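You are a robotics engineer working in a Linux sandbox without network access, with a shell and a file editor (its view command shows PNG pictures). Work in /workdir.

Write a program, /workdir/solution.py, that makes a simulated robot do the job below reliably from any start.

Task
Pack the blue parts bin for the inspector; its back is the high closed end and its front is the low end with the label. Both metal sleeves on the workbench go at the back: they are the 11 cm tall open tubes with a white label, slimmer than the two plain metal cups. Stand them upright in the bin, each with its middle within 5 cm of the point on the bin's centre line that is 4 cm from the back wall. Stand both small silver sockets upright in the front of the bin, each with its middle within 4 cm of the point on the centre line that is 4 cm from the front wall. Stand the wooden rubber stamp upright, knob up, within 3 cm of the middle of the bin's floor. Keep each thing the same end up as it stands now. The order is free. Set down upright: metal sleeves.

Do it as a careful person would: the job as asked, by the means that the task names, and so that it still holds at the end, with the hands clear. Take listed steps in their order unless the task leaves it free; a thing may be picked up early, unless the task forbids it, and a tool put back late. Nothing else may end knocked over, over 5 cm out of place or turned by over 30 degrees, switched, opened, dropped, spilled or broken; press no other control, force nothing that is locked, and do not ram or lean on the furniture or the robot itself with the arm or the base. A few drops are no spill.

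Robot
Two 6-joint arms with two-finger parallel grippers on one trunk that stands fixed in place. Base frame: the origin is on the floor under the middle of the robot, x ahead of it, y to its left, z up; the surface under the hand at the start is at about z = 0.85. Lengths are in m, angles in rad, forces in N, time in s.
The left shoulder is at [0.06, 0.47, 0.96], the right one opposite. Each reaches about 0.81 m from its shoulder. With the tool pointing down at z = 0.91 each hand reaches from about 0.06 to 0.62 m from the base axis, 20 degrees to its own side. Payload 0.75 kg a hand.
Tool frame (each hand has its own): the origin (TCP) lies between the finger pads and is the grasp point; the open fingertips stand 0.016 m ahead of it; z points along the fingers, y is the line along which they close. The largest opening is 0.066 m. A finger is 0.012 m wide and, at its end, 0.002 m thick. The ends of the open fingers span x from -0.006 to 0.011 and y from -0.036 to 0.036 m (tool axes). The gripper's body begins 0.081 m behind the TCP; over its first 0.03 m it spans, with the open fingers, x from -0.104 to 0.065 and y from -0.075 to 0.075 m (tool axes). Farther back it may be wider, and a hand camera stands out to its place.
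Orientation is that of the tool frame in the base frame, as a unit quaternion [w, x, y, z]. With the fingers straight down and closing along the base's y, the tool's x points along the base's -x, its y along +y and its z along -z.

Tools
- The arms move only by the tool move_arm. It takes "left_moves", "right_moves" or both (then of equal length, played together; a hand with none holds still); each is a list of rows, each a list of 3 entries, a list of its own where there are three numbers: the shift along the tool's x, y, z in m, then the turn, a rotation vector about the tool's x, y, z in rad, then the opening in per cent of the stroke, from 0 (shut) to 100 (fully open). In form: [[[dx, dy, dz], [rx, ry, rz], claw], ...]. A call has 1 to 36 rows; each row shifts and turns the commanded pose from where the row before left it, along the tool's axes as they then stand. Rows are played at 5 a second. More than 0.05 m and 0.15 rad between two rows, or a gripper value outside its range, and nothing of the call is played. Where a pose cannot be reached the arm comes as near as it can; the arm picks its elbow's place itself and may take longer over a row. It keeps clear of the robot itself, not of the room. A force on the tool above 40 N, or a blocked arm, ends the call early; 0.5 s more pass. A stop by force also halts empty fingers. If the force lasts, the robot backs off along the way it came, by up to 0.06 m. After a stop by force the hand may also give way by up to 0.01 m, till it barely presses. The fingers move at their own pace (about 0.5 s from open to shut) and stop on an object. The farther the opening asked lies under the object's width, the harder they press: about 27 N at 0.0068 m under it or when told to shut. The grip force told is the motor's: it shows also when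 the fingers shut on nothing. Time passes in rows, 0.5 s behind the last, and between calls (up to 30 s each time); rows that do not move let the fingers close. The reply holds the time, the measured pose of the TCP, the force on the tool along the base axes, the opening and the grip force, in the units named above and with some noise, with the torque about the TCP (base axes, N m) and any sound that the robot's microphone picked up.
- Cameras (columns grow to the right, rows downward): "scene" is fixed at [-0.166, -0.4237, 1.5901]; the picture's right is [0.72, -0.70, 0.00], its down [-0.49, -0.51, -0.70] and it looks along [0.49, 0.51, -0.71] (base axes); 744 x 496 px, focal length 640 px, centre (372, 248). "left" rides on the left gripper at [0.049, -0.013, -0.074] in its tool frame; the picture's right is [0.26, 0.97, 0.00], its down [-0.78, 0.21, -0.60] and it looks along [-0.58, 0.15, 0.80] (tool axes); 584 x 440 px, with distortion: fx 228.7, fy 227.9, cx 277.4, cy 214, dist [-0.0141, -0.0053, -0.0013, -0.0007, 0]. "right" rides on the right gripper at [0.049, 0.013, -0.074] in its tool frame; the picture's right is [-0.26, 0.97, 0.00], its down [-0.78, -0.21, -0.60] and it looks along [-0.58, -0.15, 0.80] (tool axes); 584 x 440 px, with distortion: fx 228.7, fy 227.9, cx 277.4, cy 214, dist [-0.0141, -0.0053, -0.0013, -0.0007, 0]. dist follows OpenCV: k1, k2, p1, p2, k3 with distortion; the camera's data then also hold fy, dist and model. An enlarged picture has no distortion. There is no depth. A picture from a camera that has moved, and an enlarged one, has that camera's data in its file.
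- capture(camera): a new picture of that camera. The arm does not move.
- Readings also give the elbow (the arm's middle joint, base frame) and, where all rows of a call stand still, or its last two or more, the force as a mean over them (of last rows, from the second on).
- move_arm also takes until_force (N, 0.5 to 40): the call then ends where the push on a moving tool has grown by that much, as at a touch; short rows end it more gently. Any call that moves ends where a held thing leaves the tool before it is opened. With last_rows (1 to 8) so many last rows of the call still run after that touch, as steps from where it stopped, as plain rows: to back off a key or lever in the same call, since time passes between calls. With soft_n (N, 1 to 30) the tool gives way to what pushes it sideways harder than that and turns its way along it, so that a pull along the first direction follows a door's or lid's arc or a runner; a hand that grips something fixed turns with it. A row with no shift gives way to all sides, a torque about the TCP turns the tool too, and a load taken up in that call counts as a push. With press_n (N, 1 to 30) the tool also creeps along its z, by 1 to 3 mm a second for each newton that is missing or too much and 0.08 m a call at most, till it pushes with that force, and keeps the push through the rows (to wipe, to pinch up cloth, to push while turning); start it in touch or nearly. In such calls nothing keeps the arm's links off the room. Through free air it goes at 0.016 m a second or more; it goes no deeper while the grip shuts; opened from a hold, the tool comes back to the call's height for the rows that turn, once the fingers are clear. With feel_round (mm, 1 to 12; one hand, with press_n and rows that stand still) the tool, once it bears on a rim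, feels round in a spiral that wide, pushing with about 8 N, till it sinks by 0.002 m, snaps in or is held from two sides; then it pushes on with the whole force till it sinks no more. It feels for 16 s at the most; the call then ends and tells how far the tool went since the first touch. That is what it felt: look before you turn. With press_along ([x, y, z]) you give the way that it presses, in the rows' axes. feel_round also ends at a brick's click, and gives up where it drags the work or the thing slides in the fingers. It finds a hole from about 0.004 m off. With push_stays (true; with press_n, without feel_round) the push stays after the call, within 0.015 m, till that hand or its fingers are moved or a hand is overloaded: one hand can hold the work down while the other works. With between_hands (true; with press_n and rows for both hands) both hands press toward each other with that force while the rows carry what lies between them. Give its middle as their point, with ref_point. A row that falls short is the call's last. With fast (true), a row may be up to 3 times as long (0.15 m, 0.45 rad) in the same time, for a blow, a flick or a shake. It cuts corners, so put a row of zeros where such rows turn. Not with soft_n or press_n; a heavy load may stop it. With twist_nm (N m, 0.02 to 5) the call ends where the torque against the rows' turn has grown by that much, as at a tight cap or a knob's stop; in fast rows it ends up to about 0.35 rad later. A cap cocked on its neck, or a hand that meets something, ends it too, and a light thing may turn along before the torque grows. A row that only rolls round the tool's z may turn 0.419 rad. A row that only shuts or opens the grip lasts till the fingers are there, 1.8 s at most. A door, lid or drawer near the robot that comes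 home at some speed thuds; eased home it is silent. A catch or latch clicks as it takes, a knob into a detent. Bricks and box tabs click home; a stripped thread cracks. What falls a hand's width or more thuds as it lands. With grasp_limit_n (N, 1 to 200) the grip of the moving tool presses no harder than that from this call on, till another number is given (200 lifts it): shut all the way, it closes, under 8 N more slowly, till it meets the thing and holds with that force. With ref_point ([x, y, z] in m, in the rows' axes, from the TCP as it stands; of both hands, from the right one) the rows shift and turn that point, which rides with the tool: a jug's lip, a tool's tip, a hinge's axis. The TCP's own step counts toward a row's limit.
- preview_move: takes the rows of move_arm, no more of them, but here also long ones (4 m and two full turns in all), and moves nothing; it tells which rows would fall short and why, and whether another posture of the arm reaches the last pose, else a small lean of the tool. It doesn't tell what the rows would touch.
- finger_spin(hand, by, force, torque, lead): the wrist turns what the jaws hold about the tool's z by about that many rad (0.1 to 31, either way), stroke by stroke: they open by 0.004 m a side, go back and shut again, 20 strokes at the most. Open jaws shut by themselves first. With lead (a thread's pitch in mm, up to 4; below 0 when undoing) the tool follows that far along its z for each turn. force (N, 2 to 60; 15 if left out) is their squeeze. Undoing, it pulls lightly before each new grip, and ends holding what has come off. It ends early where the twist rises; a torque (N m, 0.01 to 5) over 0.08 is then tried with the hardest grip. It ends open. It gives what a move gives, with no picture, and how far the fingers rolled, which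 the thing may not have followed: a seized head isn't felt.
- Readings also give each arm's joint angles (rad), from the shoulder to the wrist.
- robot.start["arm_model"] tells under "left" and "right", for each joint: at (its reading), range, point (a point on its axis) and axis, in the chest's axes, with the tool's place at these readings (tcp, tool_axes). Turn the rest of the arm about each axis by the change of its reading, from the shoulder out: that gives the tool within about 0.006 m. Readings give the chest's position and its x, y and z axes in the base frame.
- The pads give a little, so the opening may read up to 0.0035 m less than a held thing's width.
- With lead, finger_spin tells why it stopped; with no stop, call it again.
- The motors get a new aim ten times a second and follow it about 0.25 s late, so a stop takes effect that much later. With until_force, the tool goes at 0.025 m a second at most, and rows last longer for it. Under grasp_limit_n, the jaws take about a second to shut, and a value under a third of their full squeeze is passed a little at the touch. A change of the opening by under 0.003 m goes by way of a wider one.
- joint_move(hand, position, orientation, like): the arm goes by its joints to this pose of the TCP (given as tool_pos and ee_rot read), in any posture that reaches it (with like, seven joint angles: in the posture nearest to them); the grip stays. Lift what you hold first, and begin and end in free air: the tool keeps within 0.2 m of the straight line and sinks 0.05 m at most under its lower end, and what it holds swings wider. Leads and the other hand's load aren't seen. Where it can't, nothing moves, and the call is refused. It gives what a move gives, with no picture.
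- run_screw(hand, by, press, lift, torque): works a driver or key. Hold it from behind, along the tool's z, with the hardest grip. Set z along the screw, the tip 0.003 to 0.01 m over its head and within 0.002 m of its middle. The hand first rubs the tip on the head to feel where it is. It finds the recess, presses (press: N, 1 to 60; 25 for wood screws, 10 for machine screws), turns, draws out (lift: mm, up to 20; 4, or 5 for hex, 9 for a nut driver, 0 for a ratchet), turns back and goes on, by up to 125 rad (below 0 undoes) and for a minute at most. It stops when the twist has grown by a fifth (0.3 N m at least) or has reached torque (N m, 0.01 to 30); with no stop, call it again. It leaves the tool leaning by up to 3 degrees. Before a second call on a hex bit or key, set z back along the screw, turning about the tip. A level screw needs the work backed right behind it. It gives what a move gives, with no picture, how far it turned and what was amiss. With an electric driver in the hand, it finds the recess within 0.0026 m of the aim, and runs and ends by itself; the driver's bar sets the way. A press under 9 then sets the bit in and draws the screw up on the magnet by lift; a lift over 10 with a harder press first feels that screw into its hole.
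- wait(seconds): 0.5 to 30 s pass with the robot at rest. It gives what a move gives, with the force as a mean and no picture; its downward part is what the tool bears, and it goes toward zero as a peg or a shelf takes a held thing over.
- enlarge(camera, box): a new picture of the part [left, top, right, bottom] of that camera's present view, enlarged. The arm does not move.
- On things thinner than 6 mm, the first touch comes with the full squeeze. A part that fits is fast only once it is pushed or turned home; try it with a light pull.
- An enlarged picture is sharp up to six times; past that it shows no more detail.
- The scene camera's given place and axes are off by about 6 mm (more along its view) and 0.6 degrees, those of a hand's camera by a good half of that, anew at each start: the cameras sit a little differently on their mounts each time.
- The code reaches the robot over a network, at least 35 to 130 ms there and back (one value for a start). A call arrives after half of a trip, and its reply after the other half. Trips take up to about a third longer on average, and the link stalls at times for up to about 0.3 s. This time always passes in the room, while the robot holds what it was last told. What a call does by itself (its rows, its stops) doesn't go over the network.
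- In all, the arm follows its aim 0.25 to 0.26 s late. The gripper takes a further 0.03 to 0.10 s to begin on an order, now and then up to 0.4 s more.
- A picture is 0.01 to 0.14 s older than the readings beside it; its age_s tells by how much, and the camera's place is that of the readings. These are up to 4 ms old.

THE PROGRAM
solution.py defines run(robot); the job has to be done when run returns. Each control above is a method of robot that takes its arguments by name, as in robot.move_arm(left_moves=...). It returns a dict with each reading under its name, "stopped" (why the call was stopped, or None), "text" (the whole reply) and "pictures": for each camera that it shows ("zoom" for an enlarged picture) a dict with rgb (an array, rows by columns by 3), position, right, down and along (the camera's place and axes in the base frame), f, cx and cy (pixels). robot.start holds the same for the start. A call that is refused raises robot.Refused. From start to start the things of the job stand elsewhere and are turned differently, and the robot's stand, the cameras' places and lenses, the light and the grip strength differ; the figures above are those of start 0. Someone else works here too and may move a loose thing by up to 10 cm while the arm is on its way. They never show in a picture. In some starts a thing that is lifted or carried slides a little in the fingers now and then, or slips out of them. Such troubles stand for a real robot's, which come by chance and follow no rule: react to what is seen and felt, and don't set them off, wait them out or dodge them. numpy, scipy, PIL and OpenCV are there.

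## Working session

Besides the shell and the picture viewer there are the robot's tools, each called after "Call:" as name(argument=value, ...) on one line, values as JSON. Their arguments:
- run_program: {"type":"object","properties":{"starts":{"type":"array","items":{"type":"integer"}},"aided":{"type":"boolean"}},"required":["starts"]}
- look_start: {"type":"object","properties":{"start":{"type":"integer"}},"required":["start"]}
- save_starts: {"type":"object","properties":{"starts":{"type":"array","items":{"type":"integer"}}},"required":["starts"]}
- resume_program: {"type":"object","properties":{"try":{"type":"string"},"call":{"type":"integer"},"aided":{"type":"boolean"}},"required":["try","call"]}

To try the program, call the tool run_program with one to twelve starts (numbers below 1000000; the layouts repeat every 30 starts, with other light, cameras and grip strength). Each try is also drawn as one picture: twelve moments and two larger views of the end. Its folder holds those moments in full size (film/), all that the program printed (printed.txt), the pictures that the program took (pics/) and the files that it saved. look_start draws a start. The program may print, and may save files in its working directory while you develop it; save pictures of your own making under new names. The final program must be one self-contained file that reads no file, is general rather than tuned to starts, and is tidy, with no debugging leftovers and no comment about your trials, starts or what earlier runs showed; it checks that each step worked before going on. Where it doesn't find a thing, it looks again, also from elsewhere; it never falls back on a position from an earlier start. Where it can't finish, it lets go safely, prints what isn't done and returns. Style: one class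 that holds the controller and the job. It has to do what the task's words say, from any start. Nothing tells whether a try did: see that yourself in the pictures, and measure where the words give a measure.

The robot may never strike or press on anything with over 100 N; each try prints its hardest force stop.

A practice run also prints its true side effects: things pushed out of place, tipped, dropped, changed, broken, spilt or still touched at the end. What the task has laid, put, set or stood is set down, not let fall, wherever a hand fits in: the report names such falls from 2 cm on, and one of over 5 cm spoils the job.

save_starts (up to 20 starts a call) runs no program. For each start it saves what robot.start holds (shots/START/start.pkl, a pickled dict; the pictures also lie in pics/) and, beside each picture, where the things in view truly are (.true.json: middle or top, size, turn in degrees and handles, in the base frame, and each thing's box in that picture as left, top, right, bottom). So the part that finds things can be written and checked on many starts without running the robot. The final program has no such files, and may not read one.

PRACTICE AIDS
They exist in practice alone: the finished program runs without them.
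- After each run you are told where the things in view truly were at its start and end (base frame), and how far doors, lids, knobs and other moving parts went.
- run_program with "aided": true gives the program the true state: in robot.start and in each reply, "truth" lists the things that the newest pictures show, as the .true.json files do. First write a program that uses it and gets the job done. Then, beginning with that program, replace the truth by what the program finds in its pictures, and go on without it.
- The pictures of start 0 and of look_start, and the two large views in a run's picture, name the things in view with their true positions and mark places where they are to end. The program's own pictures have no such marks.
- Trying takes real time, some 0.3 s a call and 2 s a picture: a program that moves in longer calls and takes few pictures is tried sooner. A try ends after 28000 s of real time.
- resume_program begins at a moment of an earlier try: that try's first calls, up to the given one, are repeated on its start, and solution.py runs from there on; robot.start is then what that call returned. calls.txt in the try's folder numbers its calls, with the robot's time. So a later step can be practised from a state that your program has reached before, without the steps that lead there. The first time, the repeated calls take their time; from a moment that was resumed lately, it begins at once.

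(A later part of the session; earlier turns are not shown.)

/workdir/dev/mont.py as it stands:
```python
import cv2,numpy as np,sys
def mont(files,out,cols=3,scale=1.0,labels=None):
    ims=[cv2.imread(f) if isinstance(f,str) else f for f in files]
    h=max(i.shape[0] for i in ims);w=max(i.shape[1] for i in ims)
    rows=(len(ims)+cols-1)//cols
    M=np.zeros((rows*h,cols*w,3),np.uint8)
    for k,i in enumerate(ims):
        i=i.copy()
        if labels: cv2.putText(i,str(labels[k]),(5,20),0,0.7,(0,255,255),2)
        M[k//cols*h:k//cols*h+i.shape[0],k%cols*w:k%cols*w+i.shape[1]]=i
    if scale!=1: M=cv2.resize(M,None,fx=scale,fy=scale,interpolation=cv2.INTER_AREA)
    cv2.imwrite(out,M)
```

View /workdir/dev/m0.jpg

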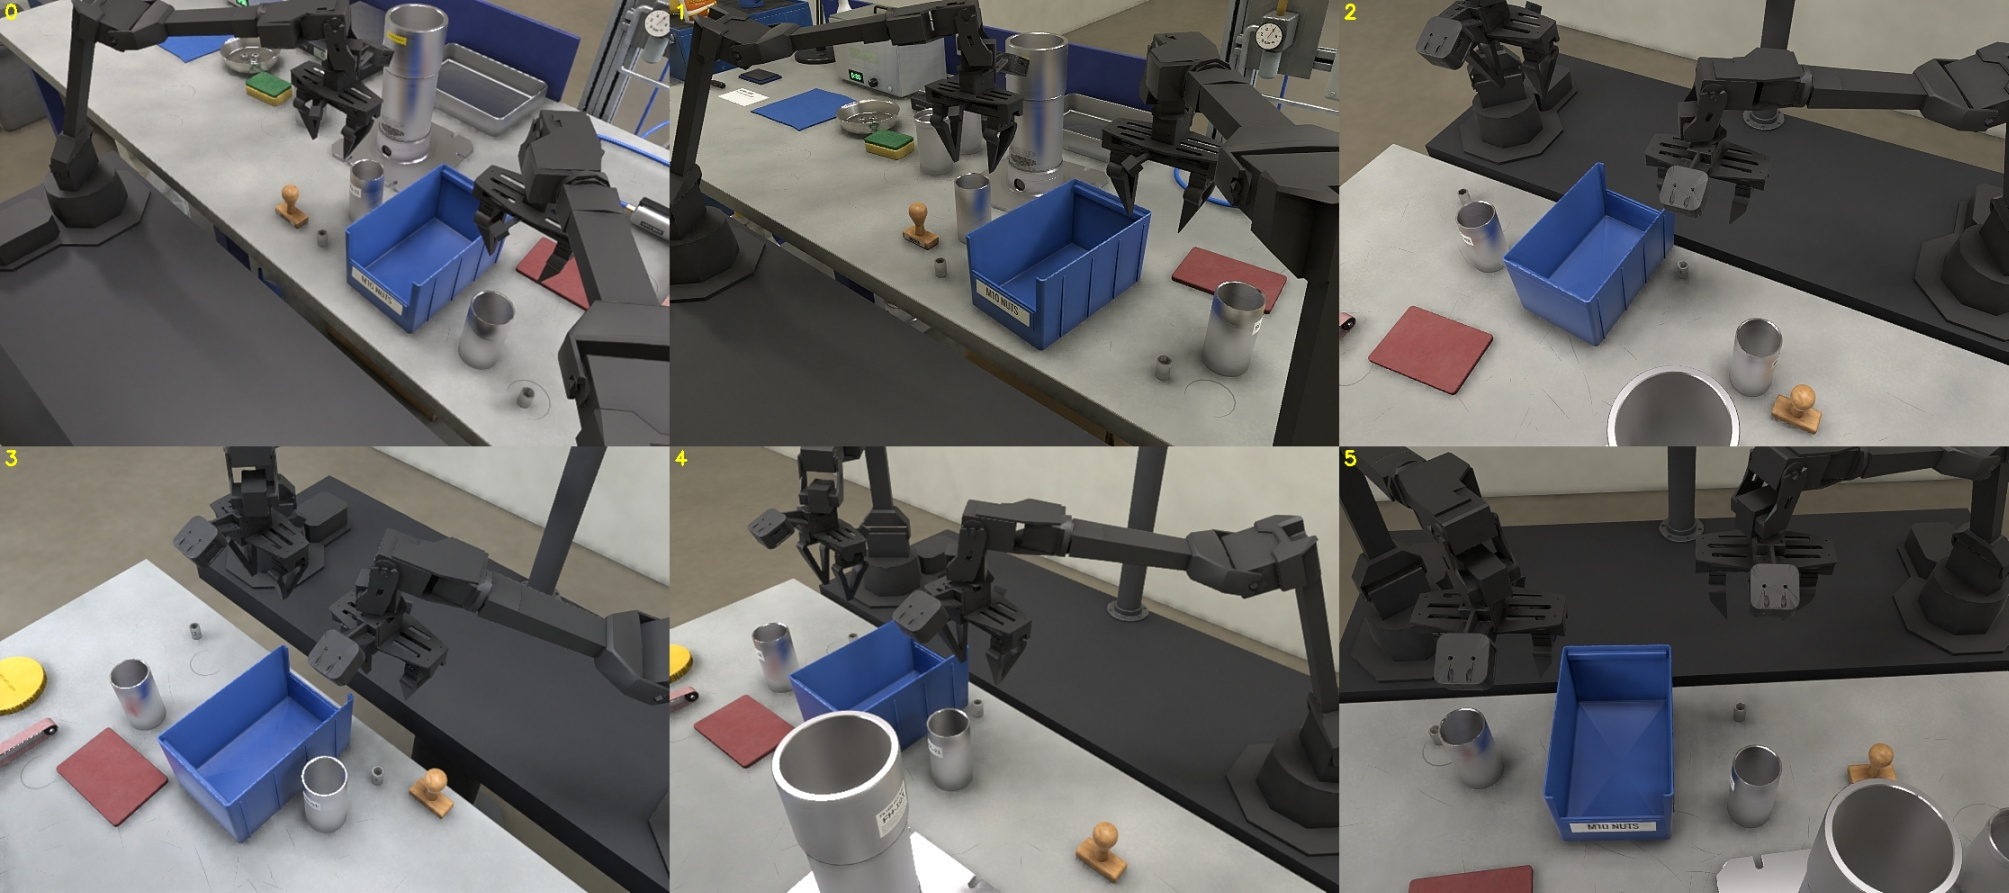

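View /workdir/dev/m2.jpg

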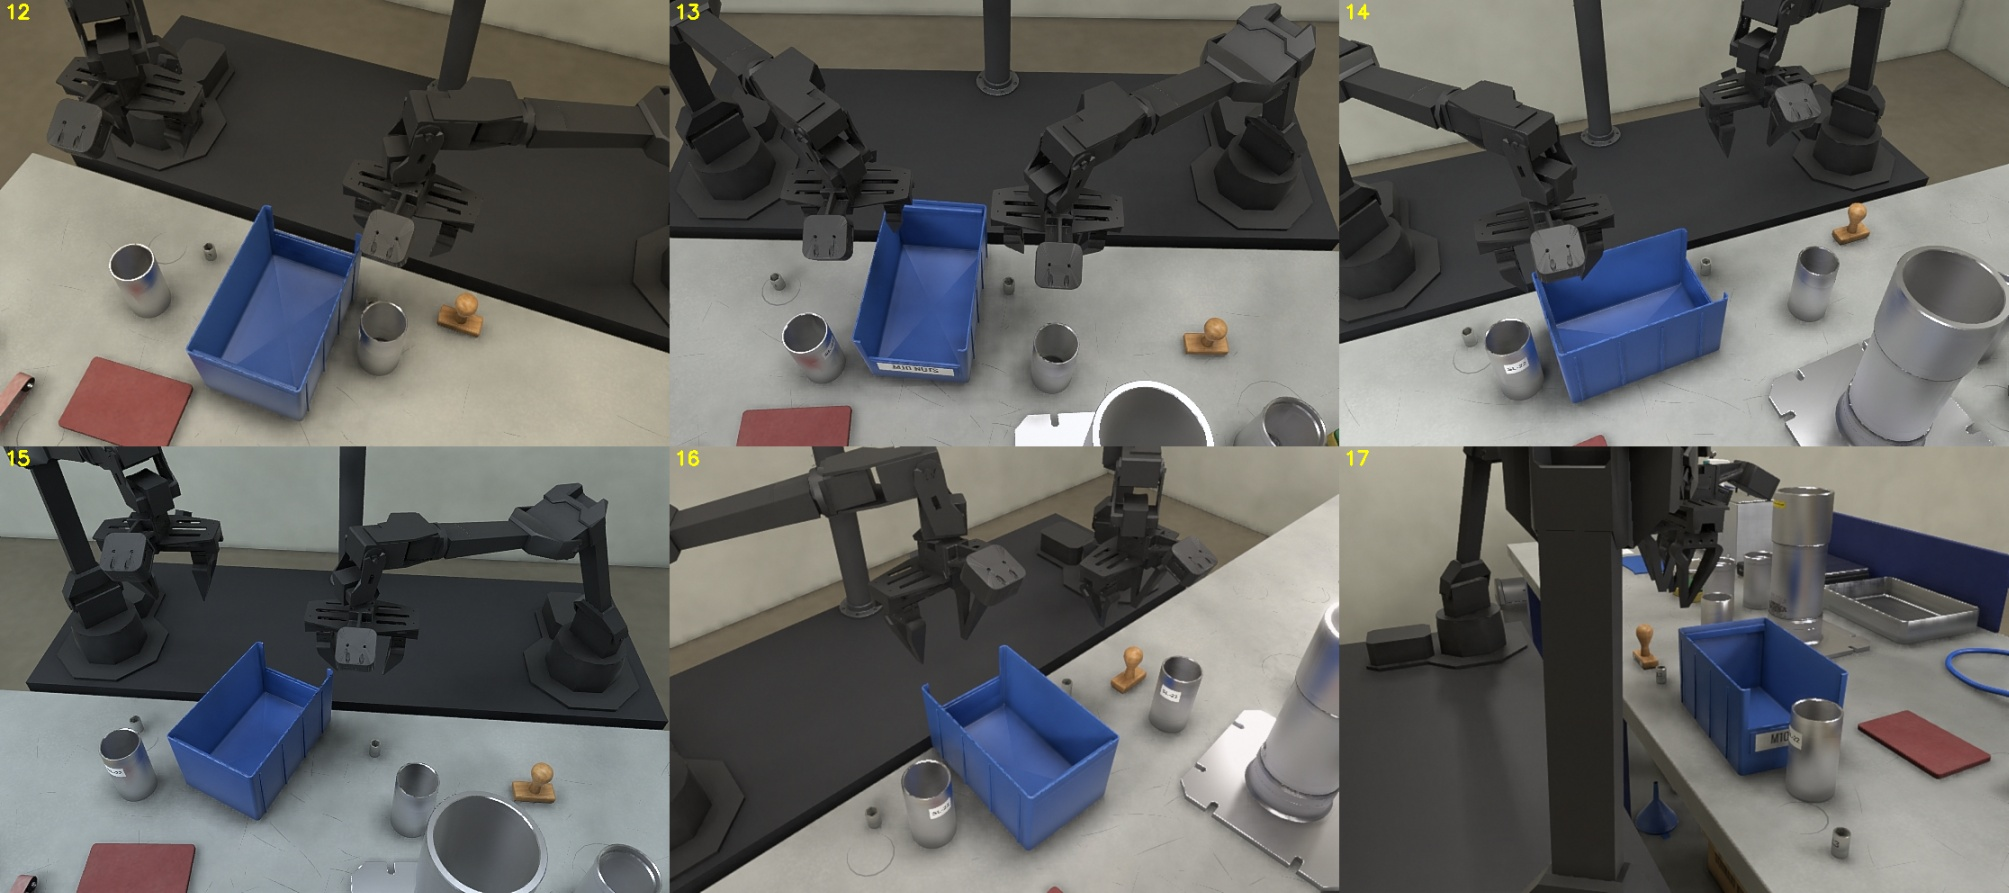

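View /workdir/dev/m4.jpg

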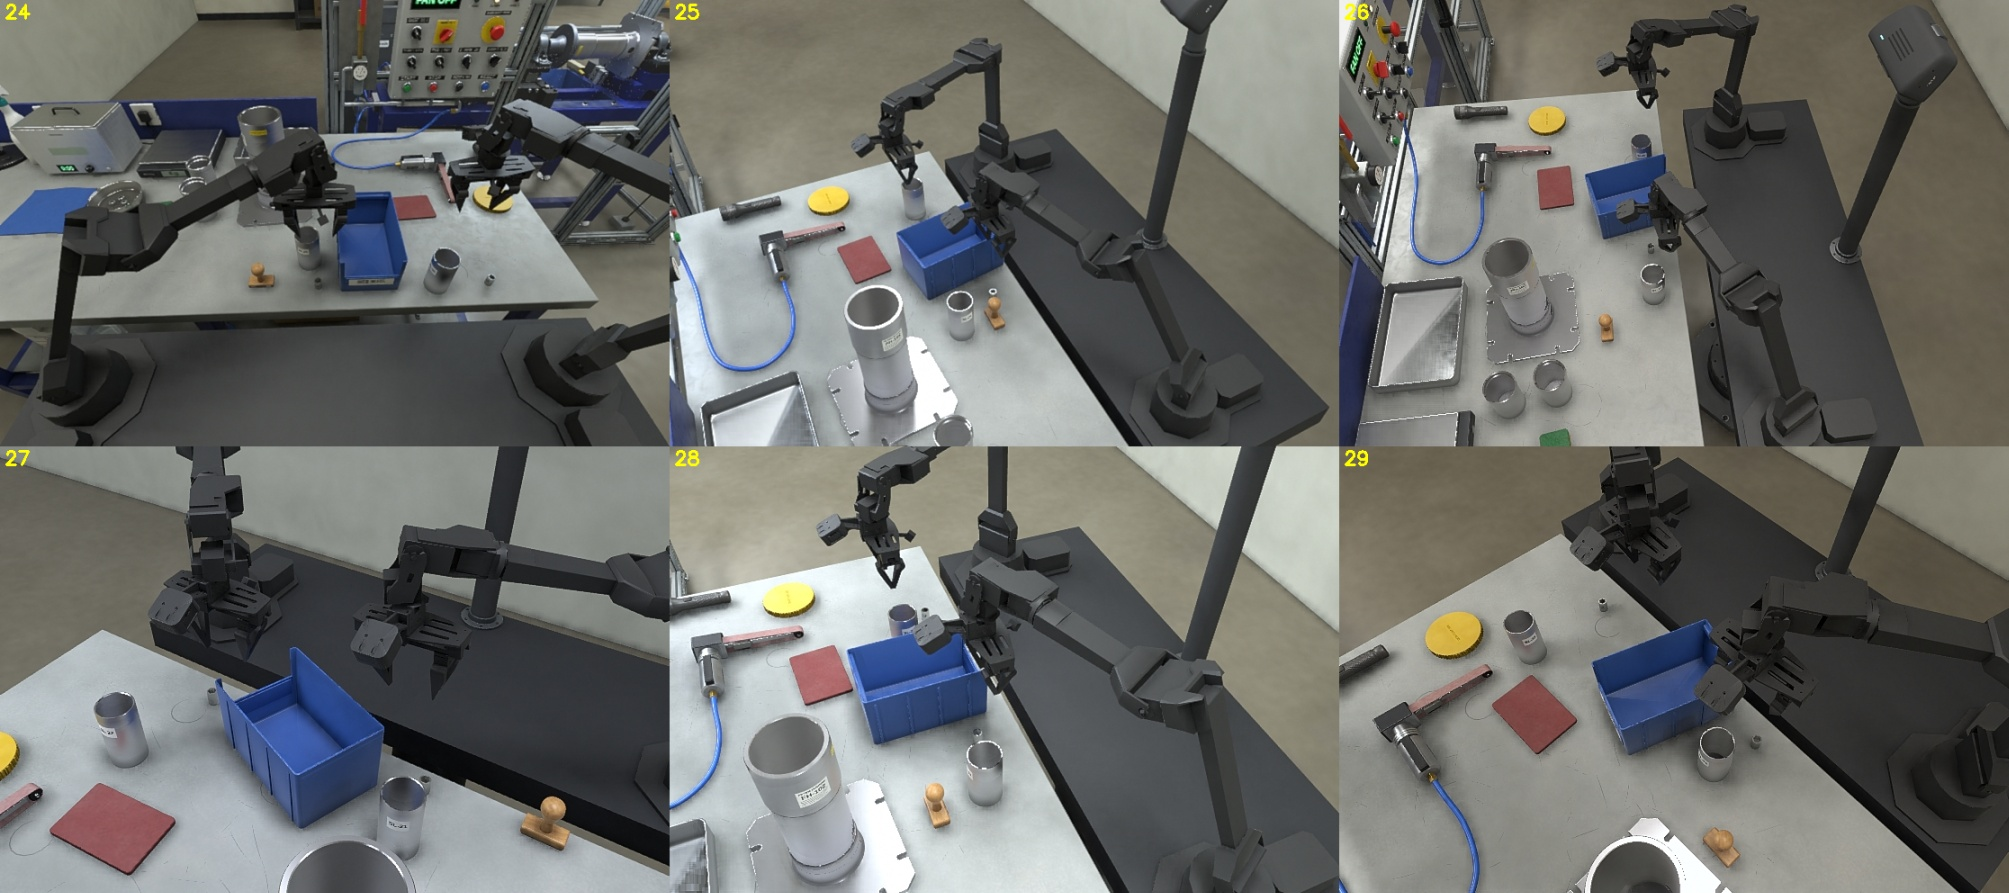

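```bash
cd /workdir; cat > solution.py <<'E'
import numpy as np, pickle, time, os
from scipy.spatial.transform import Rotation as Rot
def run(robot):
    print(os.getcwd(), os.cpu_count())
    s=robot.start
    print(s.keys())
    t=time.time()
    for box in ([370,170,590,380],[490,310,610,420],[290,190,380,280],[560,420,610,465],[310,30,450,190]):
        r=robot.enlarge(camera='scene',box=box)
        print(time.time()-t, r.keys(), {k:(v if k!='rgb' else v.shape) for k,v in r['pictures']['zoom'].items()})
    print(r['text'])
    r=robot.move_arm(left_moves=[[[0,0,-0.04],[0,0,0],100]]*2,right_moves=[[[0,0,-0.04],[0,0,0],100]]*2)
    print(time.time()-t, r.keys(), r['pictures'].keys()); print(r['text'])
    r=robot.capture(camera='left')
    print(time.time()-t, r.keys(), r['pictures'].keys()); print(r['text'])
    print(r.get('truth'))
    r=robot.move_arm(left_moves=[[[0,0,0],[0,0,0],0]]*2,right_moves=[[[0,0,0],[0,0,0],50]]*2)
    print(time.time()-t, r.keys(), r['pictures'].keys()); print(r['text'])
    r=robot.capture(camera='left');r=robot.capture(camera='right')
    r=robot.preview_move(left_moves=[[[0,0,-0.4],[0,0,0],100]]*2)
    print(time.time()-t, r)
    r=robot.wait(seconds=1)
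    print(time.time()-t, r['text'])
    r=robot.enlarge(camera='left',box=[200,100,360,220])
    print(time.time()-t, r.keys(), {k:(v if k!='rgb' else v.shape) for k,v in r['pictures']['zoom'].items()})
E
```

```text
(no output)
```

Call:
run_program(starts=[0], aided=true)

```text
start 0: the program ran to its end; ended at 6 s after 13 calls; force stops 0; side effects: none; picture: runs/003_start0/film.png
truly, at the start (base frame, m): socket middle [0.301, 0.086, 0.864], turned 42.0 degrees; parts bin top [0.38, -0.078, 0.854], turned -91.0 degrees; socket middle [0.294, -0.328, 0.864], turned 147.0 degrees; rubber stamp middle [0.305, 0.172, 0.889], turned -90.0 degrees; metal sleeve middle [0.406, 0.083, 0.905], turned -95.0 degrees; metal sleeve middle [0.316, -0.236, 0.905], turned 72.0 degrees; parts bin middle [0.38, -0.078, 0.912], turned -91.0 degrees; scouring pad middle [0.545, -0.255, 0.855]; filter housing middle [0.605, 0.165, 0.995], turned -86.0 degrees; filter bowl middle [0.54, 0.375, 0.91], turned -90.0 degrees; dust cap middle [0.57, -0.53, 0.858], turned -90.0 degrees; sander trigger middle [0.751, -0.293, 0.902], turned to -0.0 degrees (shut 0.0, open 6.0); belt sander middle [0.669, -0.332, 0.868], turned -90.0 degrees; filter bowl middle [0.65, 0.39, 0.91], turned -90.0 degrees
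truly, at the end (base frame, m): socket middle [0.301, 0.086, 0.864], turned 42.0 degrees; parts bin top [0.38, -0.078, 0.854], turned -91.0 degrees; socket middle [0.294, -0.328, 0.864], turned 147.0 degrees; rubber stamp middle [0.305, 0.172, 0.889], turned -90.0 degrees; metal sleeve middle [0.406, 0.083, 0.905], turned -95.0 degrees; metal sleeve middle [0.316, -0.236, 0.905], turned 72.0 degrees; parts bin middle [0.38, -0.078, 0.912], turned -91.0 degrees; filter housing middle [0.605, 0.165, 0.995], turned -86.0 degrees; scouring pad middle [0.545, -0.255, 0.855]; filter bowl middle [0.54, 0.375, 0.91], turned -90.0 degrees
truly, parts that move: sander trigger turns from 0 (shut) to 6 (open) degrees: -0 at the start, -0 to -0 on the way, -0 at the end
54], 'size': [0.136, 0.221], 'yaw': -91.0}, {'name': 'socket', 'centre': [0.294, -0.328, 0.864], 'size': [0.019, 0.018, 0.028], 'yaw': 147.0, 'tilt': 0, 'foot_top_z': [0.85, 0.878]}, {'name': 'rubber stamp', 'centre': [0.305, 0.172, 0.889], 'size': [0.062, 0.032, 0.078], 'yaw': -90.0, 'tilt': 0, 'foot_top_z': [0.85, 0.928], 'handles': [[0.305, 0.172, 0.911]]}, {'name': 'metal sleeve', 'centre': [0.406, 0.083, 0.905], 'size': [0.06, 0.058, 0.11], 'yaw': -95.0, 'tilt': 0, 'foot_top_z': [0.85, 0.96]}, {'name': 'metal sleeve', 'centre': [0.316, -0.236, 0.905], 'size': [0.06, 0.058, 0.11], 'yaw': 72.0, 'tilt': 0, 'foot_top_z': [0.85, 0.96]}, {'name': 'parts bin', 'centre': [0.38, -0.078, 0.912], 'size': [0.15, 0.235, 0.125], 'yaw': -91.0, 'tilt': 0, 'foot_top_z': [0.85, 0.975], 'handles': [[0.266, -0.075, 0.915]]}, {'name': 'filter housing', 'centre': [0.605, 0.165, 0.995], 'size': [0.228, 0.228, 0.29], 'yaw': -86.0, 'tilt': 0, 'foot_top_z': [0.85, 1.14]}, {'name': 'scouring pad', 'centre': [0.545, -0.255, 0.855], 'corners':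 [[0.598, -0.325, 0.856], [0.588, -0.179, 0.856], [0.492, -0.185, 0.854], [0.502, -0.331, 0.855]], 'top_z': 0.859}, {'name': 'filter bowl', 'centre': [0.54, 0.375, 0.91], 'size': [0.074, 0.072, 0.12], 'yaw': -90.0, 'tilt': 0, 'foot_top_z': [0.85, 0.97]}], 'pictures': {}}
10.237972974777222 time: 5.5
left_tool_pos: [0.3379, 0.1018, 1.128]
left_ee_rot: [0.0, 0.002, 1.0, 0.002]
left_wrist_force: [4.6, -5.6, 8.6]
left_mean force: [5.01, -6.02, 8.48]
left_ft_torque: [0.19, 0.28, -0.03]
left_finger_gap: 0.0001
left_finger_force: 21.0
left_joint angles: [0.925, 0.483, 0.0, 0.641, -0.002, 2.025, 0.92]
left_elbow: [0.1752, 0.3211, 1.201]
right_tool_pos: [0.3376, -0.246, 1.1276]
right_ee_rot: [-0.003, -0.001, 1.0, -0.003]
right_wrist_force: [-8.4, -7.3, -7.7]
right_mean force: [-9.16, -7.13, -8.81]
right_ft_torque: [0.12, -0.27, 0.02]
right_finger_gap: 0.033
right_finger_force: 0.1
right_joint angles: [0.679, 0.023, 0.0, 1.318, 0.0, 1.81, 0.675]
right_elbow: [0.1128, -0.4252, 1.2542]
chest position: [0.0001, -0.0001, 0.96]
chest axes: [[1.0, 0.0, 0.0], [0.0, 1.0, 0.0], [0.0, 0.0, 1.0]]
11.591798305511475 dict_keys(['stopped', 'text', '3.63 times; it has an f, cx and cy of its own', 'truth', 'pictures']) {'position': array([0.2898, 0.0884, 1.2015]), 'right': array([-0.2504,  0.9682,  0.0066]), 'down': array([0.7776, 0.1971, 0.5971]), 'along': array([ 0.5767,  0.1547, -0.8021]), 'f': 830.8, 'cx': 282.0, 'cy': 419.0, 'age_s': 0.04, 'rgb': (443, 584, 3)}
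```

```bash
cd /workdir; ls -R runs/003_start0; cut -c1-400 runs/003_start0/printed.txt | grep -v -E '^(right_|chest|left_elbow|left_ft)' | head -50; cat runs/003_start0/calls.txt | cut -c1-200
```

```text
runs/003_start0:
calls.txt
film
film.png
pics
printed.txt
solution.py

runs/003_start0/film:
00_0s.png
01_0s.png
02_0s.png
03_6s.png
04_6s.png
05_6s.png
06_6s.png
07_6s.png
08_6s.png
09_6s.png
10_6s.png
11_6s.png

runs/003_start0/pics:
000_left.json
000_left.png
000_right.json
000_right.png
000_scene.json
000_scene.png
001_zoom.json
001_zoom.png
002_zoom.json
002_zoom.png
003_zoom.json
003_zoom.png
004_zoom.json
004_zoom.png
005_zoom.json
005_zoom.png
007_left.json
007_left.png
009_left.json
009_left.png
010_right.json
010_right.png
014_zoom.json
014_zoom.png
/workdir/runs/003_start0 2
dict_keys(['stopped', 'text', 'time', 'left_tool_pos', 'left_ee_rot', 'left_wrist_force', 'left_ft_torque', 'left_finger_gap', 'left_finger_force', 'left_joint angles', 'left_elbow', 'right_tool_pos', 'right_ee_rot', 'right_wrist_force', 'right_ft_torque', 'right_finger_gap', 'right_finger_force', 'right_joint angles', 'right_elbow', 'chest position', 'chest axes', 'truth', 'pictures', 'arm_model'
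1.2404611110687256 dict_keys(['stopped', 'text', '2.36 times; it has an f, cx and cy of its own', 'truth', 'pictures']) {'position': array([-0.166 , -0.4237,  1.5901]), 'right': array([ 0.7183, -0.6957,  0.    ]), 'down': array([-0.4937, -0.5097, -0.7046]), 'along': array([ 0.4902,  0.5061, -0.7096]), 'f': 1511.8, 'cx': 116.9, 'cy': 184.2, 'age_s': 0.053, 'rgb': (496, 744, 3)}
1.9654638767242432 dict_keys(['stopped', 'text', '4.51 times; it has an f, cx and cy of its own', 'truth', 'pictures']) {'position': array([-0.166 , -0.4237,  1.5901]), 'right': array([ 0.7183, -0.6957,  0.    ]), 'down': array([-0.4937, -0.5097, -0.7046]), 'along': array([ 0.4902,  0.5061, -0.7096]), 'f': 2886.2, 'cx': -430.6, 'cy': -279.6, 'age_s': 0.023, 'rgb': (496, 744, 3)}
2.6154632568359375 dict_keys(['stopped', 'text', '5.51 times; it has an f, cx and cy of its own', 'truth', 'pictures']) {'position': array([-0.166 , -0.4237,  1.5901]), 'right': array([ 0.7183, -0.6957,  0.    ]), 'down': array([-0.4937, -0.5097, -0.7046]), 'along': array([ 0.4902,  0.5061, -0.7096]), 'f': 3527.6, 'cx': 575.9, 'cy': 319.6, 'age_s': 0.029, 'rgb': (496, 744, 3)}
3.2576606273651123 dict_keys(['stopped', 'text', '11.02 times; it has an f, cx and cy of its own', 'truth', 'pictures']) {'position': array([-0.166 , -0.4237,  1.5901]), 'right': array([ 0.7183, -0.6957,  0.    ]), 'down': array([-0.4937, -0.5097, -0.7046]), 'along': array([ 0.4902,  0.5061, -0.7096]), 'f': 7055.2, 'cx': -1975.7, 'cy': -1895.8, 'age_s': 0.045, 'rgb': (496, 744, 3)}
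4.017344951629639 dict_keys(['stopped', 'text', '3.10 times; it has an f, cx and cy of its own', 'truth', 'pictures']) {'position': array([-0.166 , -0.4237,  1.5901]), 'right': array([ 0.7183, -0.6957,  0.    ]), 'down': array([-0.4937, -0.5097, -0.7046]), 'along': array([ 0.4902,  0.5061, -0.7096]), 'f': 1984.3, 'cx': 347.2, 'cy': 675.8, 'age_s': 0.052, 'rgb': (496, 744, 3)}
3.10 times; it has an f, cx and cy of its own
4.885967969894409 dict_keys(['stopped', 'text', 'time', 'left_tool_pos', 'left_ee_rot', 'left_wrist_force', 'left_ft_torque', 'left_finger_gap', 'left_finger_force', 'left_joint angles', 'left_elbow', 'right_tool_pos', 'right_ee_rot', 'right_wrist_force', 'right_ft_torque', 'right_finger_gap', 'right_finger_force', 'right_joint angles', 'right_elbow', "left joints allow a turn about the tool's z o
time: 1.9
left_tool_pos: [0.3373, 0.103, 1.1282]
left_ee_rot: [0.001, 0.002, 1.0, 0.001]
left_wrist_force: [-14.4, 19.8, -15.0]
left_finger_gap: 0.0661
left_finger_force: 0.1
left_joint angles: [0.923, 0.468, 0.0, 0.667, -0.002, 2.009, 0.92]
left joints allow a turn about the tool's z of: [3.84, -2.094]
right joints allow a turn about the tool's z of: [2.269, -3.665]
5.935567855834961 dict_keys(['stopped', 'text', 'taken', 'truth', 'pictures']) dict_keys(['left'])
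taken
[{'name': 'socket', 'centre': [0.301, 0.086, 0.864], 'size': [0.019, 0.018, 0.028], 'yaw': 42.0, 'tilt': 0, 'foot_top_z': [0.85, 0.878]}, {'name': 'parts bin', 'top': [0.38, -0.078, 0.854], 'size': [0.136, 0.221], 'yaw': -91.0}, {'name': 'socket', 'centre': [0.294, -0.328, 0.864], 'size': [0.019, 0.018, 0.028], 'yaw': 147.0, 'tilt': 0, 'foot_top_z': [0.85, 0.878]}, {'name': 'rubber stamp', 'centre
6.8705878257751465 dict_keys(['stopped', 'text', 'time', 'left_tool_pos', 'left_ee_rot', 'left_wrist_force', 'left_mean force', 'left_ft_torque', 'left_finger_gap', 'left_finger_force', 'left_joint angles', 'left_elbow', 'right_tool_pos', 'right_ee_rot', 'right_wrist_force', 'right_mean force', 'right_ft_torque', 'right_finger_gap', 'right_finger_force', 'right_joint angles', 'right_elbow', "left 
time: 3.4
left_tool_pos: [0.3379, 0.1019, 1.1285]
left_ee_rot: [0.0, 0.002, 1.0, 0.002]
left_wrist_force: [6.2, -7.2, 9.6]
left_mean force: [-6.58, 9.78, -6.34]
left_finger_gap: 0.0001
left_finger_force: 21.2
left_joint angles: [0.925, 0.483, 0.0, 0.639, -0.002, 2.025, 0.92]
left joints allow a turn about the tool's z of: [3.84, -2.094]
right joints allow a turn about the tool's z of: [2.269, -3.665]
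9.280529975891113 {'stopped': None, 'text': 'left hand would fall short: row 1, 2 (row 1: joint 5 at its end (1 is at the shoulder); short by 0.379 m and 0.0 rad; no clear posture reaches the last pose from here)', 'left hand would fall short': 'row 1, 2 (row 1: joint 5 at its end (1 is at the shoulder); short by 0.379 m and 0.0 rad; no clear posture reaches the last pose from here)', 'truth': [{'
10.237972974777222 time: 5.5
left_tool_pos: [0.3379, 0.1018, 1.128]
left_ee_rot: [0.0, 0.002, 1.0, 0.002]
left_wrist_force: [4.6, -5.6, 8.6]
left_mean force: [5.01, -6.02, 8.48]
left_finger_gap: 0.0001
left_finger_force: 21.0
left_joint angles: [0.925, 0.483, 0.0, 0.641, -0.002, 2.025, 0.92]
11.591798305511475 dict_keys(['stopped', 'text', '3.63 times; it has an f, cx and cy of its own', 'truth', 'pictures']) {'position': array([0.2898, 0.0884, 1.2015]), 'right': array([-0.2504,  0.9682,  0.0066]), 'down': array([0.7776, 0.1971, 0.5971]), 'along': array([ 0.5767,  0.1547, -0.8021]), 'f': 830.8, 'cx': 282.0, 'cy': 419.0, 'age_s': 0.04, 'rgb': (443, 584, 3)}
1 0.1 s enlarge
2 0.3 s enlarge
3 0.4 s enlarge
4 0.6 s enlarge
5 0.7 s enlarge
6 1.9 s move_arm
7 2.0 s capture
8 3.4 s move_arm
9 3.6 s capture
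10 3.8 s capture
11 3.9 s preview_move
12 5.5 s wait
13 5.8 s enlarge
```

```bash
cd /workdir; python3 -c "
import sys; sys.path.insert(0,'dev')
from mont import *
p='runs/003_start0/pics/'
mont([p+f for f in ['001_zoom.png','002_zoom.png','003_zoom.png','004_zoom.png','005_zoom.png','007_left.png','009_left.png','010_right.png','014_zoom.png']],'dev/a.jpg',3,0.9)
"
```

```text
(no output)
```

View /workdir/dev/a.jpg

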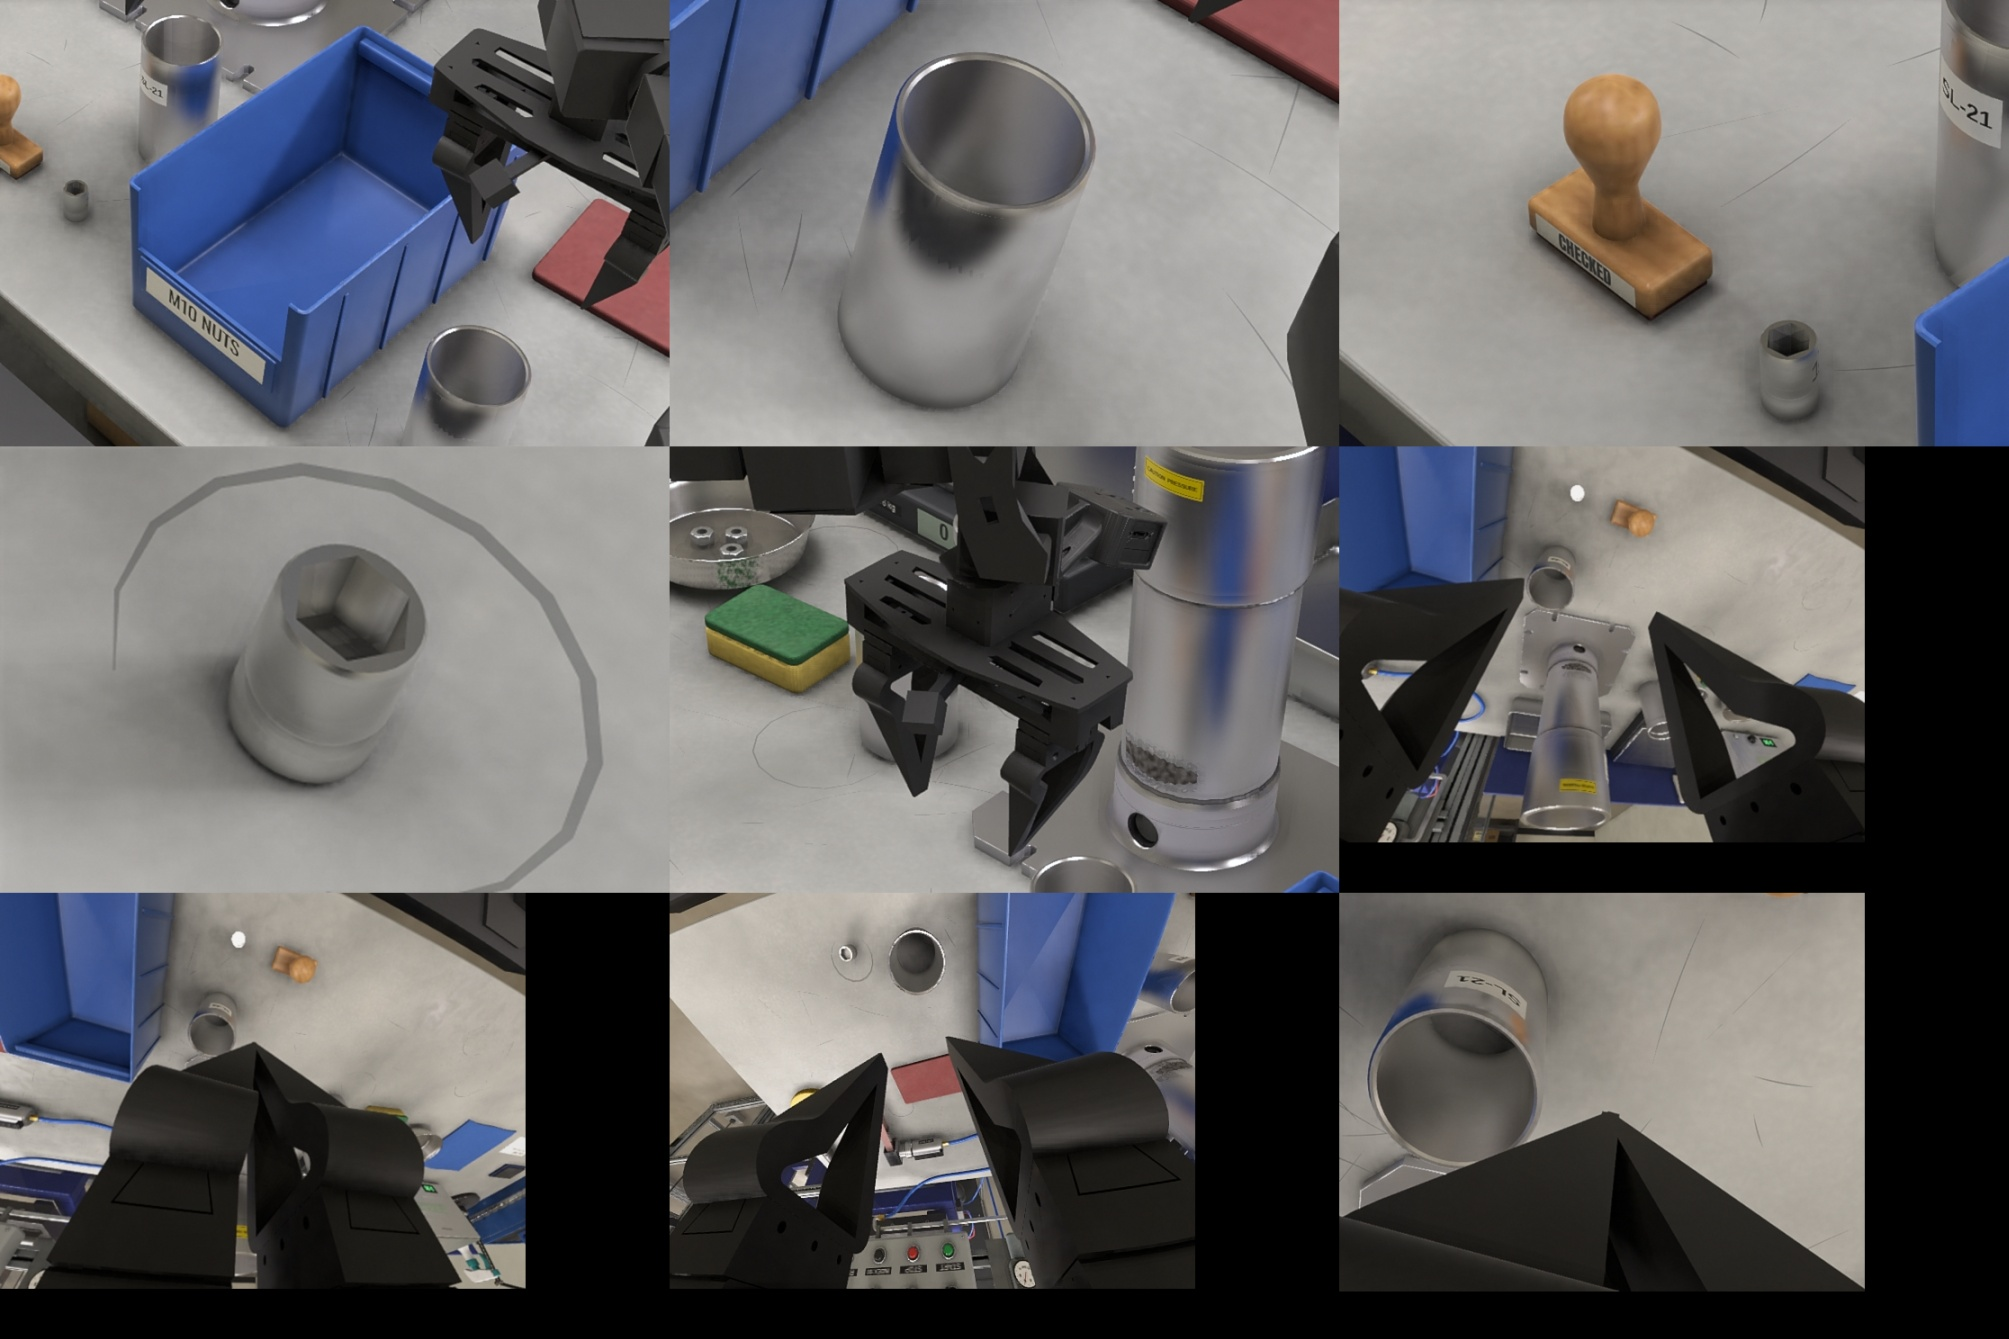

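```bash
cd /workdir; cat > dev/lay.py <<'E'
import json,pickle,sys,os,numpy as np
def truth(s):
    th={}
    for c in ('scene','left','right'):
        for t in json.load(open(f'/workdir/shots/{s}/pics/000_{c}.true.json'))['things']:
            if 'centre' in t: th.setdefault((t['name'],tuple(t['centre'])),t)
    out={}
    for (n,c),t in sorted(th.items()): out.setdefault(n,[]).append(t)
    return out
if __name__=='__main__':
  L=np.array([.06,.47]);R=np.array([.06,-.47])
  f=lambda p:'%.2f/%.2f'%(np.linalg.norm(np.array(p[:2])-L),np.linalg.norm(np.array(p[:2])-R))
  for s in range(30):
    t=truth(s);b=t['parts bin'][0];a=np.radians(b['yaw']+90);u=np.array([np.cos(a),np.sin(a)]);c=np.array(b['centre'][:2])
    print(s,'back dir %4d'%((b['yaw']+270)%360-180),'back',f(c+.07*u),'mid',f(c),'front',f(c-.07*u),'| sl',*[f(x['centre']) for x in t['metal sleeve']],'so',*[f(x['centre']) for x in t['socket']],'st',f(t['rubber stamp'][0]['centre']), t.get('filter housing',[{}])[0].get('centre'))
E
python3 dev/lay.py
```

```text
0 back dir   -1 back 0.67/0.55 mid 0.63/0.51 front 0.60/0.47 | sl 0.75/0.35 0.52/0.65 so 0.83/0.27 0.45/0.61 st 0.39/0.69 [0.605, 0.165, 0.995]
1 back dir   -7 back 0.66/0.54 mid 0.61/0.51 front 0.57/0.47 | sl 0.85/0.35 0.47/0.70 so 0.42/0.62 0.78/0.31 st 0.38/0.72 [0.605, 0.165, 0.995]
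2 back dir   -5 back 0.66/0.49 mid 0.63/0.45 front 0.59/0.42 | sl 0.81/0.36 0.44/0.73 so 0.49/0.53 0.90/0.23 st 0.41/0.81 [0.605, 0.165, 0.995]
3 back dir    0 back 0.71/0.57 mid 0.67/0.52 front 0.64/0.47 | sl 0.57/0.61 0.89/0.46 so 0.50/0.58 0.90/0.28 st 0.42/0.64 [0.655, 0.165, 0.995]
4 back dir    0 back 0.69/0.53 mid 0.65/0.48 front 0.62/0.44 | sl 0.52/0.63 0.87/0.40 so 0.51/0.51 0.82/0.27 st 0.34/0.84 [0.605, 0.165, 0.995]
5 back dir  178 back 0.63/0.41 mid 0.66/0.45 front 0.70/0.50 | sl 0.84/0.32 0.56/0.64 so 0.47/0.57 0.89/0.24 st 0.41/0.77 [0.605, 0.115, 0.995]
6 back dir    0 back 0.75/0.54 mid 0.72/0.48 front 0.68/0.43 | sl 0.89/0.33 0.59/0.59 so 0.55/0.52 0.95/0.26 st 0.44/0.64 None
7 back dir  100 back 0.51/0.55 mid 0.58/0.50 front 0.65/0.45 | sl 0.76/0.38 0.46/0.68 so 0.73/0.31 0.40/0.63 st 0.27/0.86 [0.605, 0.215, 0.995]
8 back dir    0 back 0.64/0.57 mid 0.61/0.52 front 0.57/0.48 | sl 0.80/0.39 0.44/0.76 so 0.42/0.61 0.76/0.29 st 0.26/0.80 [0.605, 0.215, 0.995]
9 back dir -178 back 0.60/0.42 mid 0.63/0.46 front 0.66/0.51 | sl 0.42/0.67 0.75/0.37 so 0.90/0.23 0.49/0.55 st 0.29/0.83 [0.605, 0.165, 0.995]
10 back dir   26 back 0.63/0.53 mid 0.62/0.47 front 0.63/0.41 | sl 0.92/0.33 0.51/0.65 so 0.44/0.60 0.83/0.28 st 0.38/0.85 [0.605, 0.165, 0.995]
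11 back dir  -94 back 0.73/0.44 mid 0.67/0.49 front 0.61/0.55 | sl 0.43/0.71 0.83/0.40 so 0.53/0.51 0.90/0.23 st 0.37/0.69 [0.605, 0.165, 0.995]
12 back dir    0 back 0.69/0.53 mid 0.65/0.48 front 0.62/0.44 | sl 0.53/0.59 0.85/0.37 so 0.76/0.32 0.52/0.53 st 0.40/0.64 [0.605, 0.165, 0.995]
13 back dir  176 back 0.59/0.44 mid 0.62/0.47 front 0.66/0.51 | sl 0.80/0.44 0.53/0.68 so 0.50/0.56 0.84/0.28 st 0.36/0.86 [0.605, 0.165, 0.995]
14 back dir  -87 back 0.71/0.42 mid 0.64/0.47 front 0.58/0.53 | sl 0.80/0.37 0.45/0.73 so 0.47/0.57 0.83/0.26 st 0.26/0.83 [0.605, 0.165, 0.995]
15 back dir  -24 back 0.69/0.45 mid 0.64/0.43 front 0.59/0.42 | sl 0.84/0.37 0.50/0.70 so 0.84/0.26 0.47/0.59 st 0.34/0.85 [0.605, 0.165, 0.995]
16 back dir   -3 back 0.62/0.53 mid 0.58/0.50 front 0.55/0.47 | sl 0.72/0.38 0.44/0.76 so 0.41/0.62 0.75/0.30 st 0.36/0.74 [0.605, 0.215, 0.995]
17 back dir   86 back 0.59/0.59 mid 0.64/0.53 front 0.70/0.47 | sl 0.78/0.41 0.49/0.81 so 0.44/0.66 0.87/0.32 st 0.38/0.75 [0.655, 0.215, 0.995]
18 back dir  164 back 0.56/0.50 mid 0.61/0.52 front 0.66/0.55 | sl 0.54/0.69 0.88/0.44 so 0.81/0.31 0.47/0.62 st 0.37/0.70 [0.655, 0.215, 0.995]
19 back dir    3 back 0.68/0.49 mid 0.65/0.45 front 0.63/0.40 | sl 0.44/0.67 0.81/0.38 so 0.47/0.54 0.87/0.22 st 0.42/0.79 [0.605, 0.165, 0.995]
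20 back dir -168 back 0.63/0.40 mid 0.64/0.45 front 0.66/0.50 | sl 0.51/0.64 0.94/0.38 so 0.90/0.25 0.50/0.56 st 0.45/0.77 [0.605, 0.115, 0.995]
21 back dir  166 back 0.64/0.39 mid 0.68/0.42 front 0.72/0.45 | sl 0.60/0.60 0.98/0.37 so 0.53/0.50 0.83/0.24 st 0.28/0.80 [0.605, 0.115, 0.995]
22 back dir   57 back 0.63/0.51 mid 0.66/0.44 front 0.70/0.37 | sl 0.90/0.29 0.56/0.65 so 0.87/0.23 0.48/0.57 st 0.38/0.85 [0.605, 0.165, 0.995]
23 back dir   -3 back 0.64/0.50 mid 0.61/0.46 front 0.58/0.43 | sl 0.77/0.34 0.44/0.66 so 0.89/0.23 0.49/0.55 st 0.31/0.72 [0.605, 0.165, 0.995]
24 back dir    0 back 0.69/0.53 mid 0.65/0.48 front 0.62/0.44 | sl 0.77/0.29 0.51/0.60 so 0.89/0.22 0.49/0.54 st 0.38/0.68 [0.605, 0.165, 0.995]
25 back dir    8 back 0.69/0.49 mid 0.66/0.44 front 0.65/0.39 | sl 0.89/0.31 0.52/0.65 so 0.51/0.54 0.81/0.30 st 0.47/0.61 [0.605, 0.165, 0.995]
26 back dir   12 back 0.75/0.47 mid 0.73/0.41 front 0.72/0.35 | sl 0.87/0.29 0.47/0.62 so 0.93/0.26 0.59/0.50 st 0.50/0.76 [0.655, 0.115, 0.995]
27 back dir   67 back 0.60/0.54 mid 0.64/0.47 front 0.69/0.40 | sl 0.50/0.67 0.91/0.44 so 0.44/0.62 0.82/0.30 st 0.30/0.78 [0.655, 0.165, 0.995]
28 back dir    0 back 0.69/0.53 mid 0.65/0.48 front 0.62/0.44 | sl 0.42/0.67 0.79/0.36 so 0.85/0.26 0.50/0.56 st 0.48/0.72 [0.605, 0.165, 0.995]
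29 back dir  163 back 0.49/0.53 mid 0.54/0.55 front 0.59/0.57 | sl 0.43/0.70 0.85/0.45 so 0.36/0.68 0.78/0.29 st 0.44/0.84 [0.605, 0.265, 0.995]
```

```bash
cd /workdir; cat > dev/base.py <<'E'
import numpy as np, pickle, time, os
from scipy.spatial.transform import Rotation as Rot
SH={'left':np.array([.06,.47,.96]),'right':np.array([.06,-.47,.96])}
def pose(r,h):
    q=r[h+'_ee_rot']; return np.array(r[h+'_tool_pos']),Rot.from_quat([q[1],q[2],q[3],q[0]]).as_matrix()
def rz(a): return Rot.from_rotvec([0,0,a]).as_matrix()
def ry(a): return Rot.from_rotvec([0,a,0]).as_matrix()
DOWN=np.diag([-1.,1,-1])
def orient(head,tilt,roll=0):
    return rz(head)@ry(-tilt)@rz(roll)@DOWN
def ik(h,p,R):
    w=p-0.1997*R[:,2]-SH[h]
    a=np.arctan2(w[1],w[0]); r=np.hypot(w[0],w[1]); d=np.linalg.norm(w)
    L1,L2=0.3059,0.3
    if d>L1+L2: return None,d
    el=np.arctan2(w[2],r)
    up=el+np.arccos((L1*L1+d*d-L2*L2)/(2*L1*d)); fo=el-np.arccos((L2*L2+d*d-L1*L1)/(2*L2*d))
    F=rz(a)@ry(-fo)
    M=F.T@R@np.array([[0,0,-1.],[0,1,0],[1,0,0]])
    e=Rot.from_matrix(M).as_euler('XYX')
    q1=np.arctan2(.3,.06)-up
    return np.array([a,q1,np.pi/2-fo-q1,*e]),d
class Rob:
    def __init__(s,robot):
        s.robot=robot; s.r=robot.start; s.cmd={h:pose(s.r,h) for h in SH}; s.grip={h:100 for h in SH}; s.log=[]
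        for h in SH: s.cmd[h]=(s.cmd[h][0]+[0,0,0.005],DOWN.copy())
    def rows(s,h,p,R,grip=None,step=.04,astep=.13):
        p0,R0=s.cmd[h]
        if grip is not None: s.grip[h]=grip
        rv=Rot.from_matrix(R0.T@R).as_rotvec()
        n=int(max(1,np.ceil(np.linalg.norm(p-p0)/step),np.ceil(np.linalg.norm(rv)/astep)))
        out=[];Rc=R0
        for i in range(n):
            out.append([(Rc.T@(p-p0)/n).tolist(),(rv/n).tolist(),s.grip[h]]); Rc=Rc@Rot.from_rotvec(rv/n).as_matrix()
        s.cmd[h]=(np.array(p,float),R)
        return out
    def go(s,h,p,R,grip=None,still=0,step=.04,astep=.13,**kw):
        rows=s.rows(h,np.array(p,float),R,grip,step,astep)
        rows+=[[[0,0,0],[0,0,0],s.grip[h]]]*still
        for i in range(0,len(rows),36):
            s.r=s.robot.move_arm(**{h+'_moves':rows[i:i+36]},**kw)
            s.report(h)
            if s.r['stopped']:
                s.cmd[h]=pose(s.r,h); return False
        return True
    def report(s,h):
        pm,Rm=pose(s.r,h);p,R=s.cmd[h]
        extra=[l for l in s.r['text'].split('\n') if not l.startswith(('time','left_','right_','chest','left joints','right joints'))]
        print('%.1f'%s.r['time'],h,'cmd',p.round(3),'err',((pm-p)*1000).round(1),np.degrees(Rot.from_matrix(Rm@R.T).as_rotvec()).round(1),'F',s.r[h+'_wrist_force'],'T',s.r[h+'_ft_torque'],'gap',s.r[h+'_finger_gap'],s.r[h+'_finger_force'],'d %.3f'%ik(h,p,R)[1],extra)
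    def snap(s,h,cam=None,box=None,tag=''):
        r=s.robot.capture(camera=cam or h) if box is None else s.robot.enlarge(camera=cam or h,box=[int(b) for b in box])
        pic=list(r['pictures'].values())[0]
        s.log.append(dict(hand=h,cam=cam or h,pic=pic,read={k:v for k,v in s.r.items() if k not in('pictures',)},cmd=s.cmd[h],truth=r.get('truth'),tag=tag))
        return pic
    def save(s):
        pickle.dump(dict(start=s.robot.start,log=s.log),open('log.pkl','wb'))
def things(tr):
    out={}
    for t in tr:
        if 'centre' in t: out.setdefault(t['name'],[]).append(t)
    return out
E
cat > solution.py <<'E'
import sys; sys.path.insert(0,'/workdir/dev')
from base import *
def run(robot):
    s=Rob(robot); T=things(robot.start['truth']); b=np.array(T['parts bin'][0]['centre'])
    rng=np.random.default_rng(int(b[0]*1e4))
    park={'left':[.27,.47,1.12],'right':[.27,-.5,1.12]}
    for h in SH:
        s.go(h,s.cmd[h][0]*[1,1,0]+[0,0,1.1],DOWN); s.go(h,park[h],DOWN)
    s.snap('left','scene')
    for h in ('right','left'):
        n=0;sg=1 if h=='right' else -1
        while n<22:
            p=np.array([rng.uniform(.15,.42),rng.uniform(-.42,.1) if h=='right' else rng.uniform(-.12,.32),rng.uniform(1.02,1.13)])
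            head=np.arctan2(*(p-SH[h])[1::-1])
            R=orient(head+rng.normal()*.4,rng.uniform(-.2,.7),rng.uniform(-2.0,2.0))
            q,d=ik(h,p,R)
            if q is None or d>.595 or q[4]>2.1 or q[4]<.5 or abs(q[5])>2.5: continue
            c=p+R@[.049,sg*.013,-.074]; v=R.T@(b-c); 
            al=np.array([-.58,-sg*.15,.8]);dn=np.array([-.78,-sg*.21,-.6]);ri=np.array([-sg*.26,.97,0])
            if v@al<=0 or abs(v@ri/(v@al))>.7 or not -.7<v@dn/(v@al)<-.25: continue
            if (p+R@[-.104,0,-.1])[0]>.5: continue
            s.go(h,p,R); 
            s.r=robot.wait(seconds=.5); s.report(h); print('   ',q.round(3),s.r[h+'_joint angles'])
            s.snap(h); n+=1
        s.go(h,park[h],DOWN)
    s.save()
E
```

```text
(no output)
```

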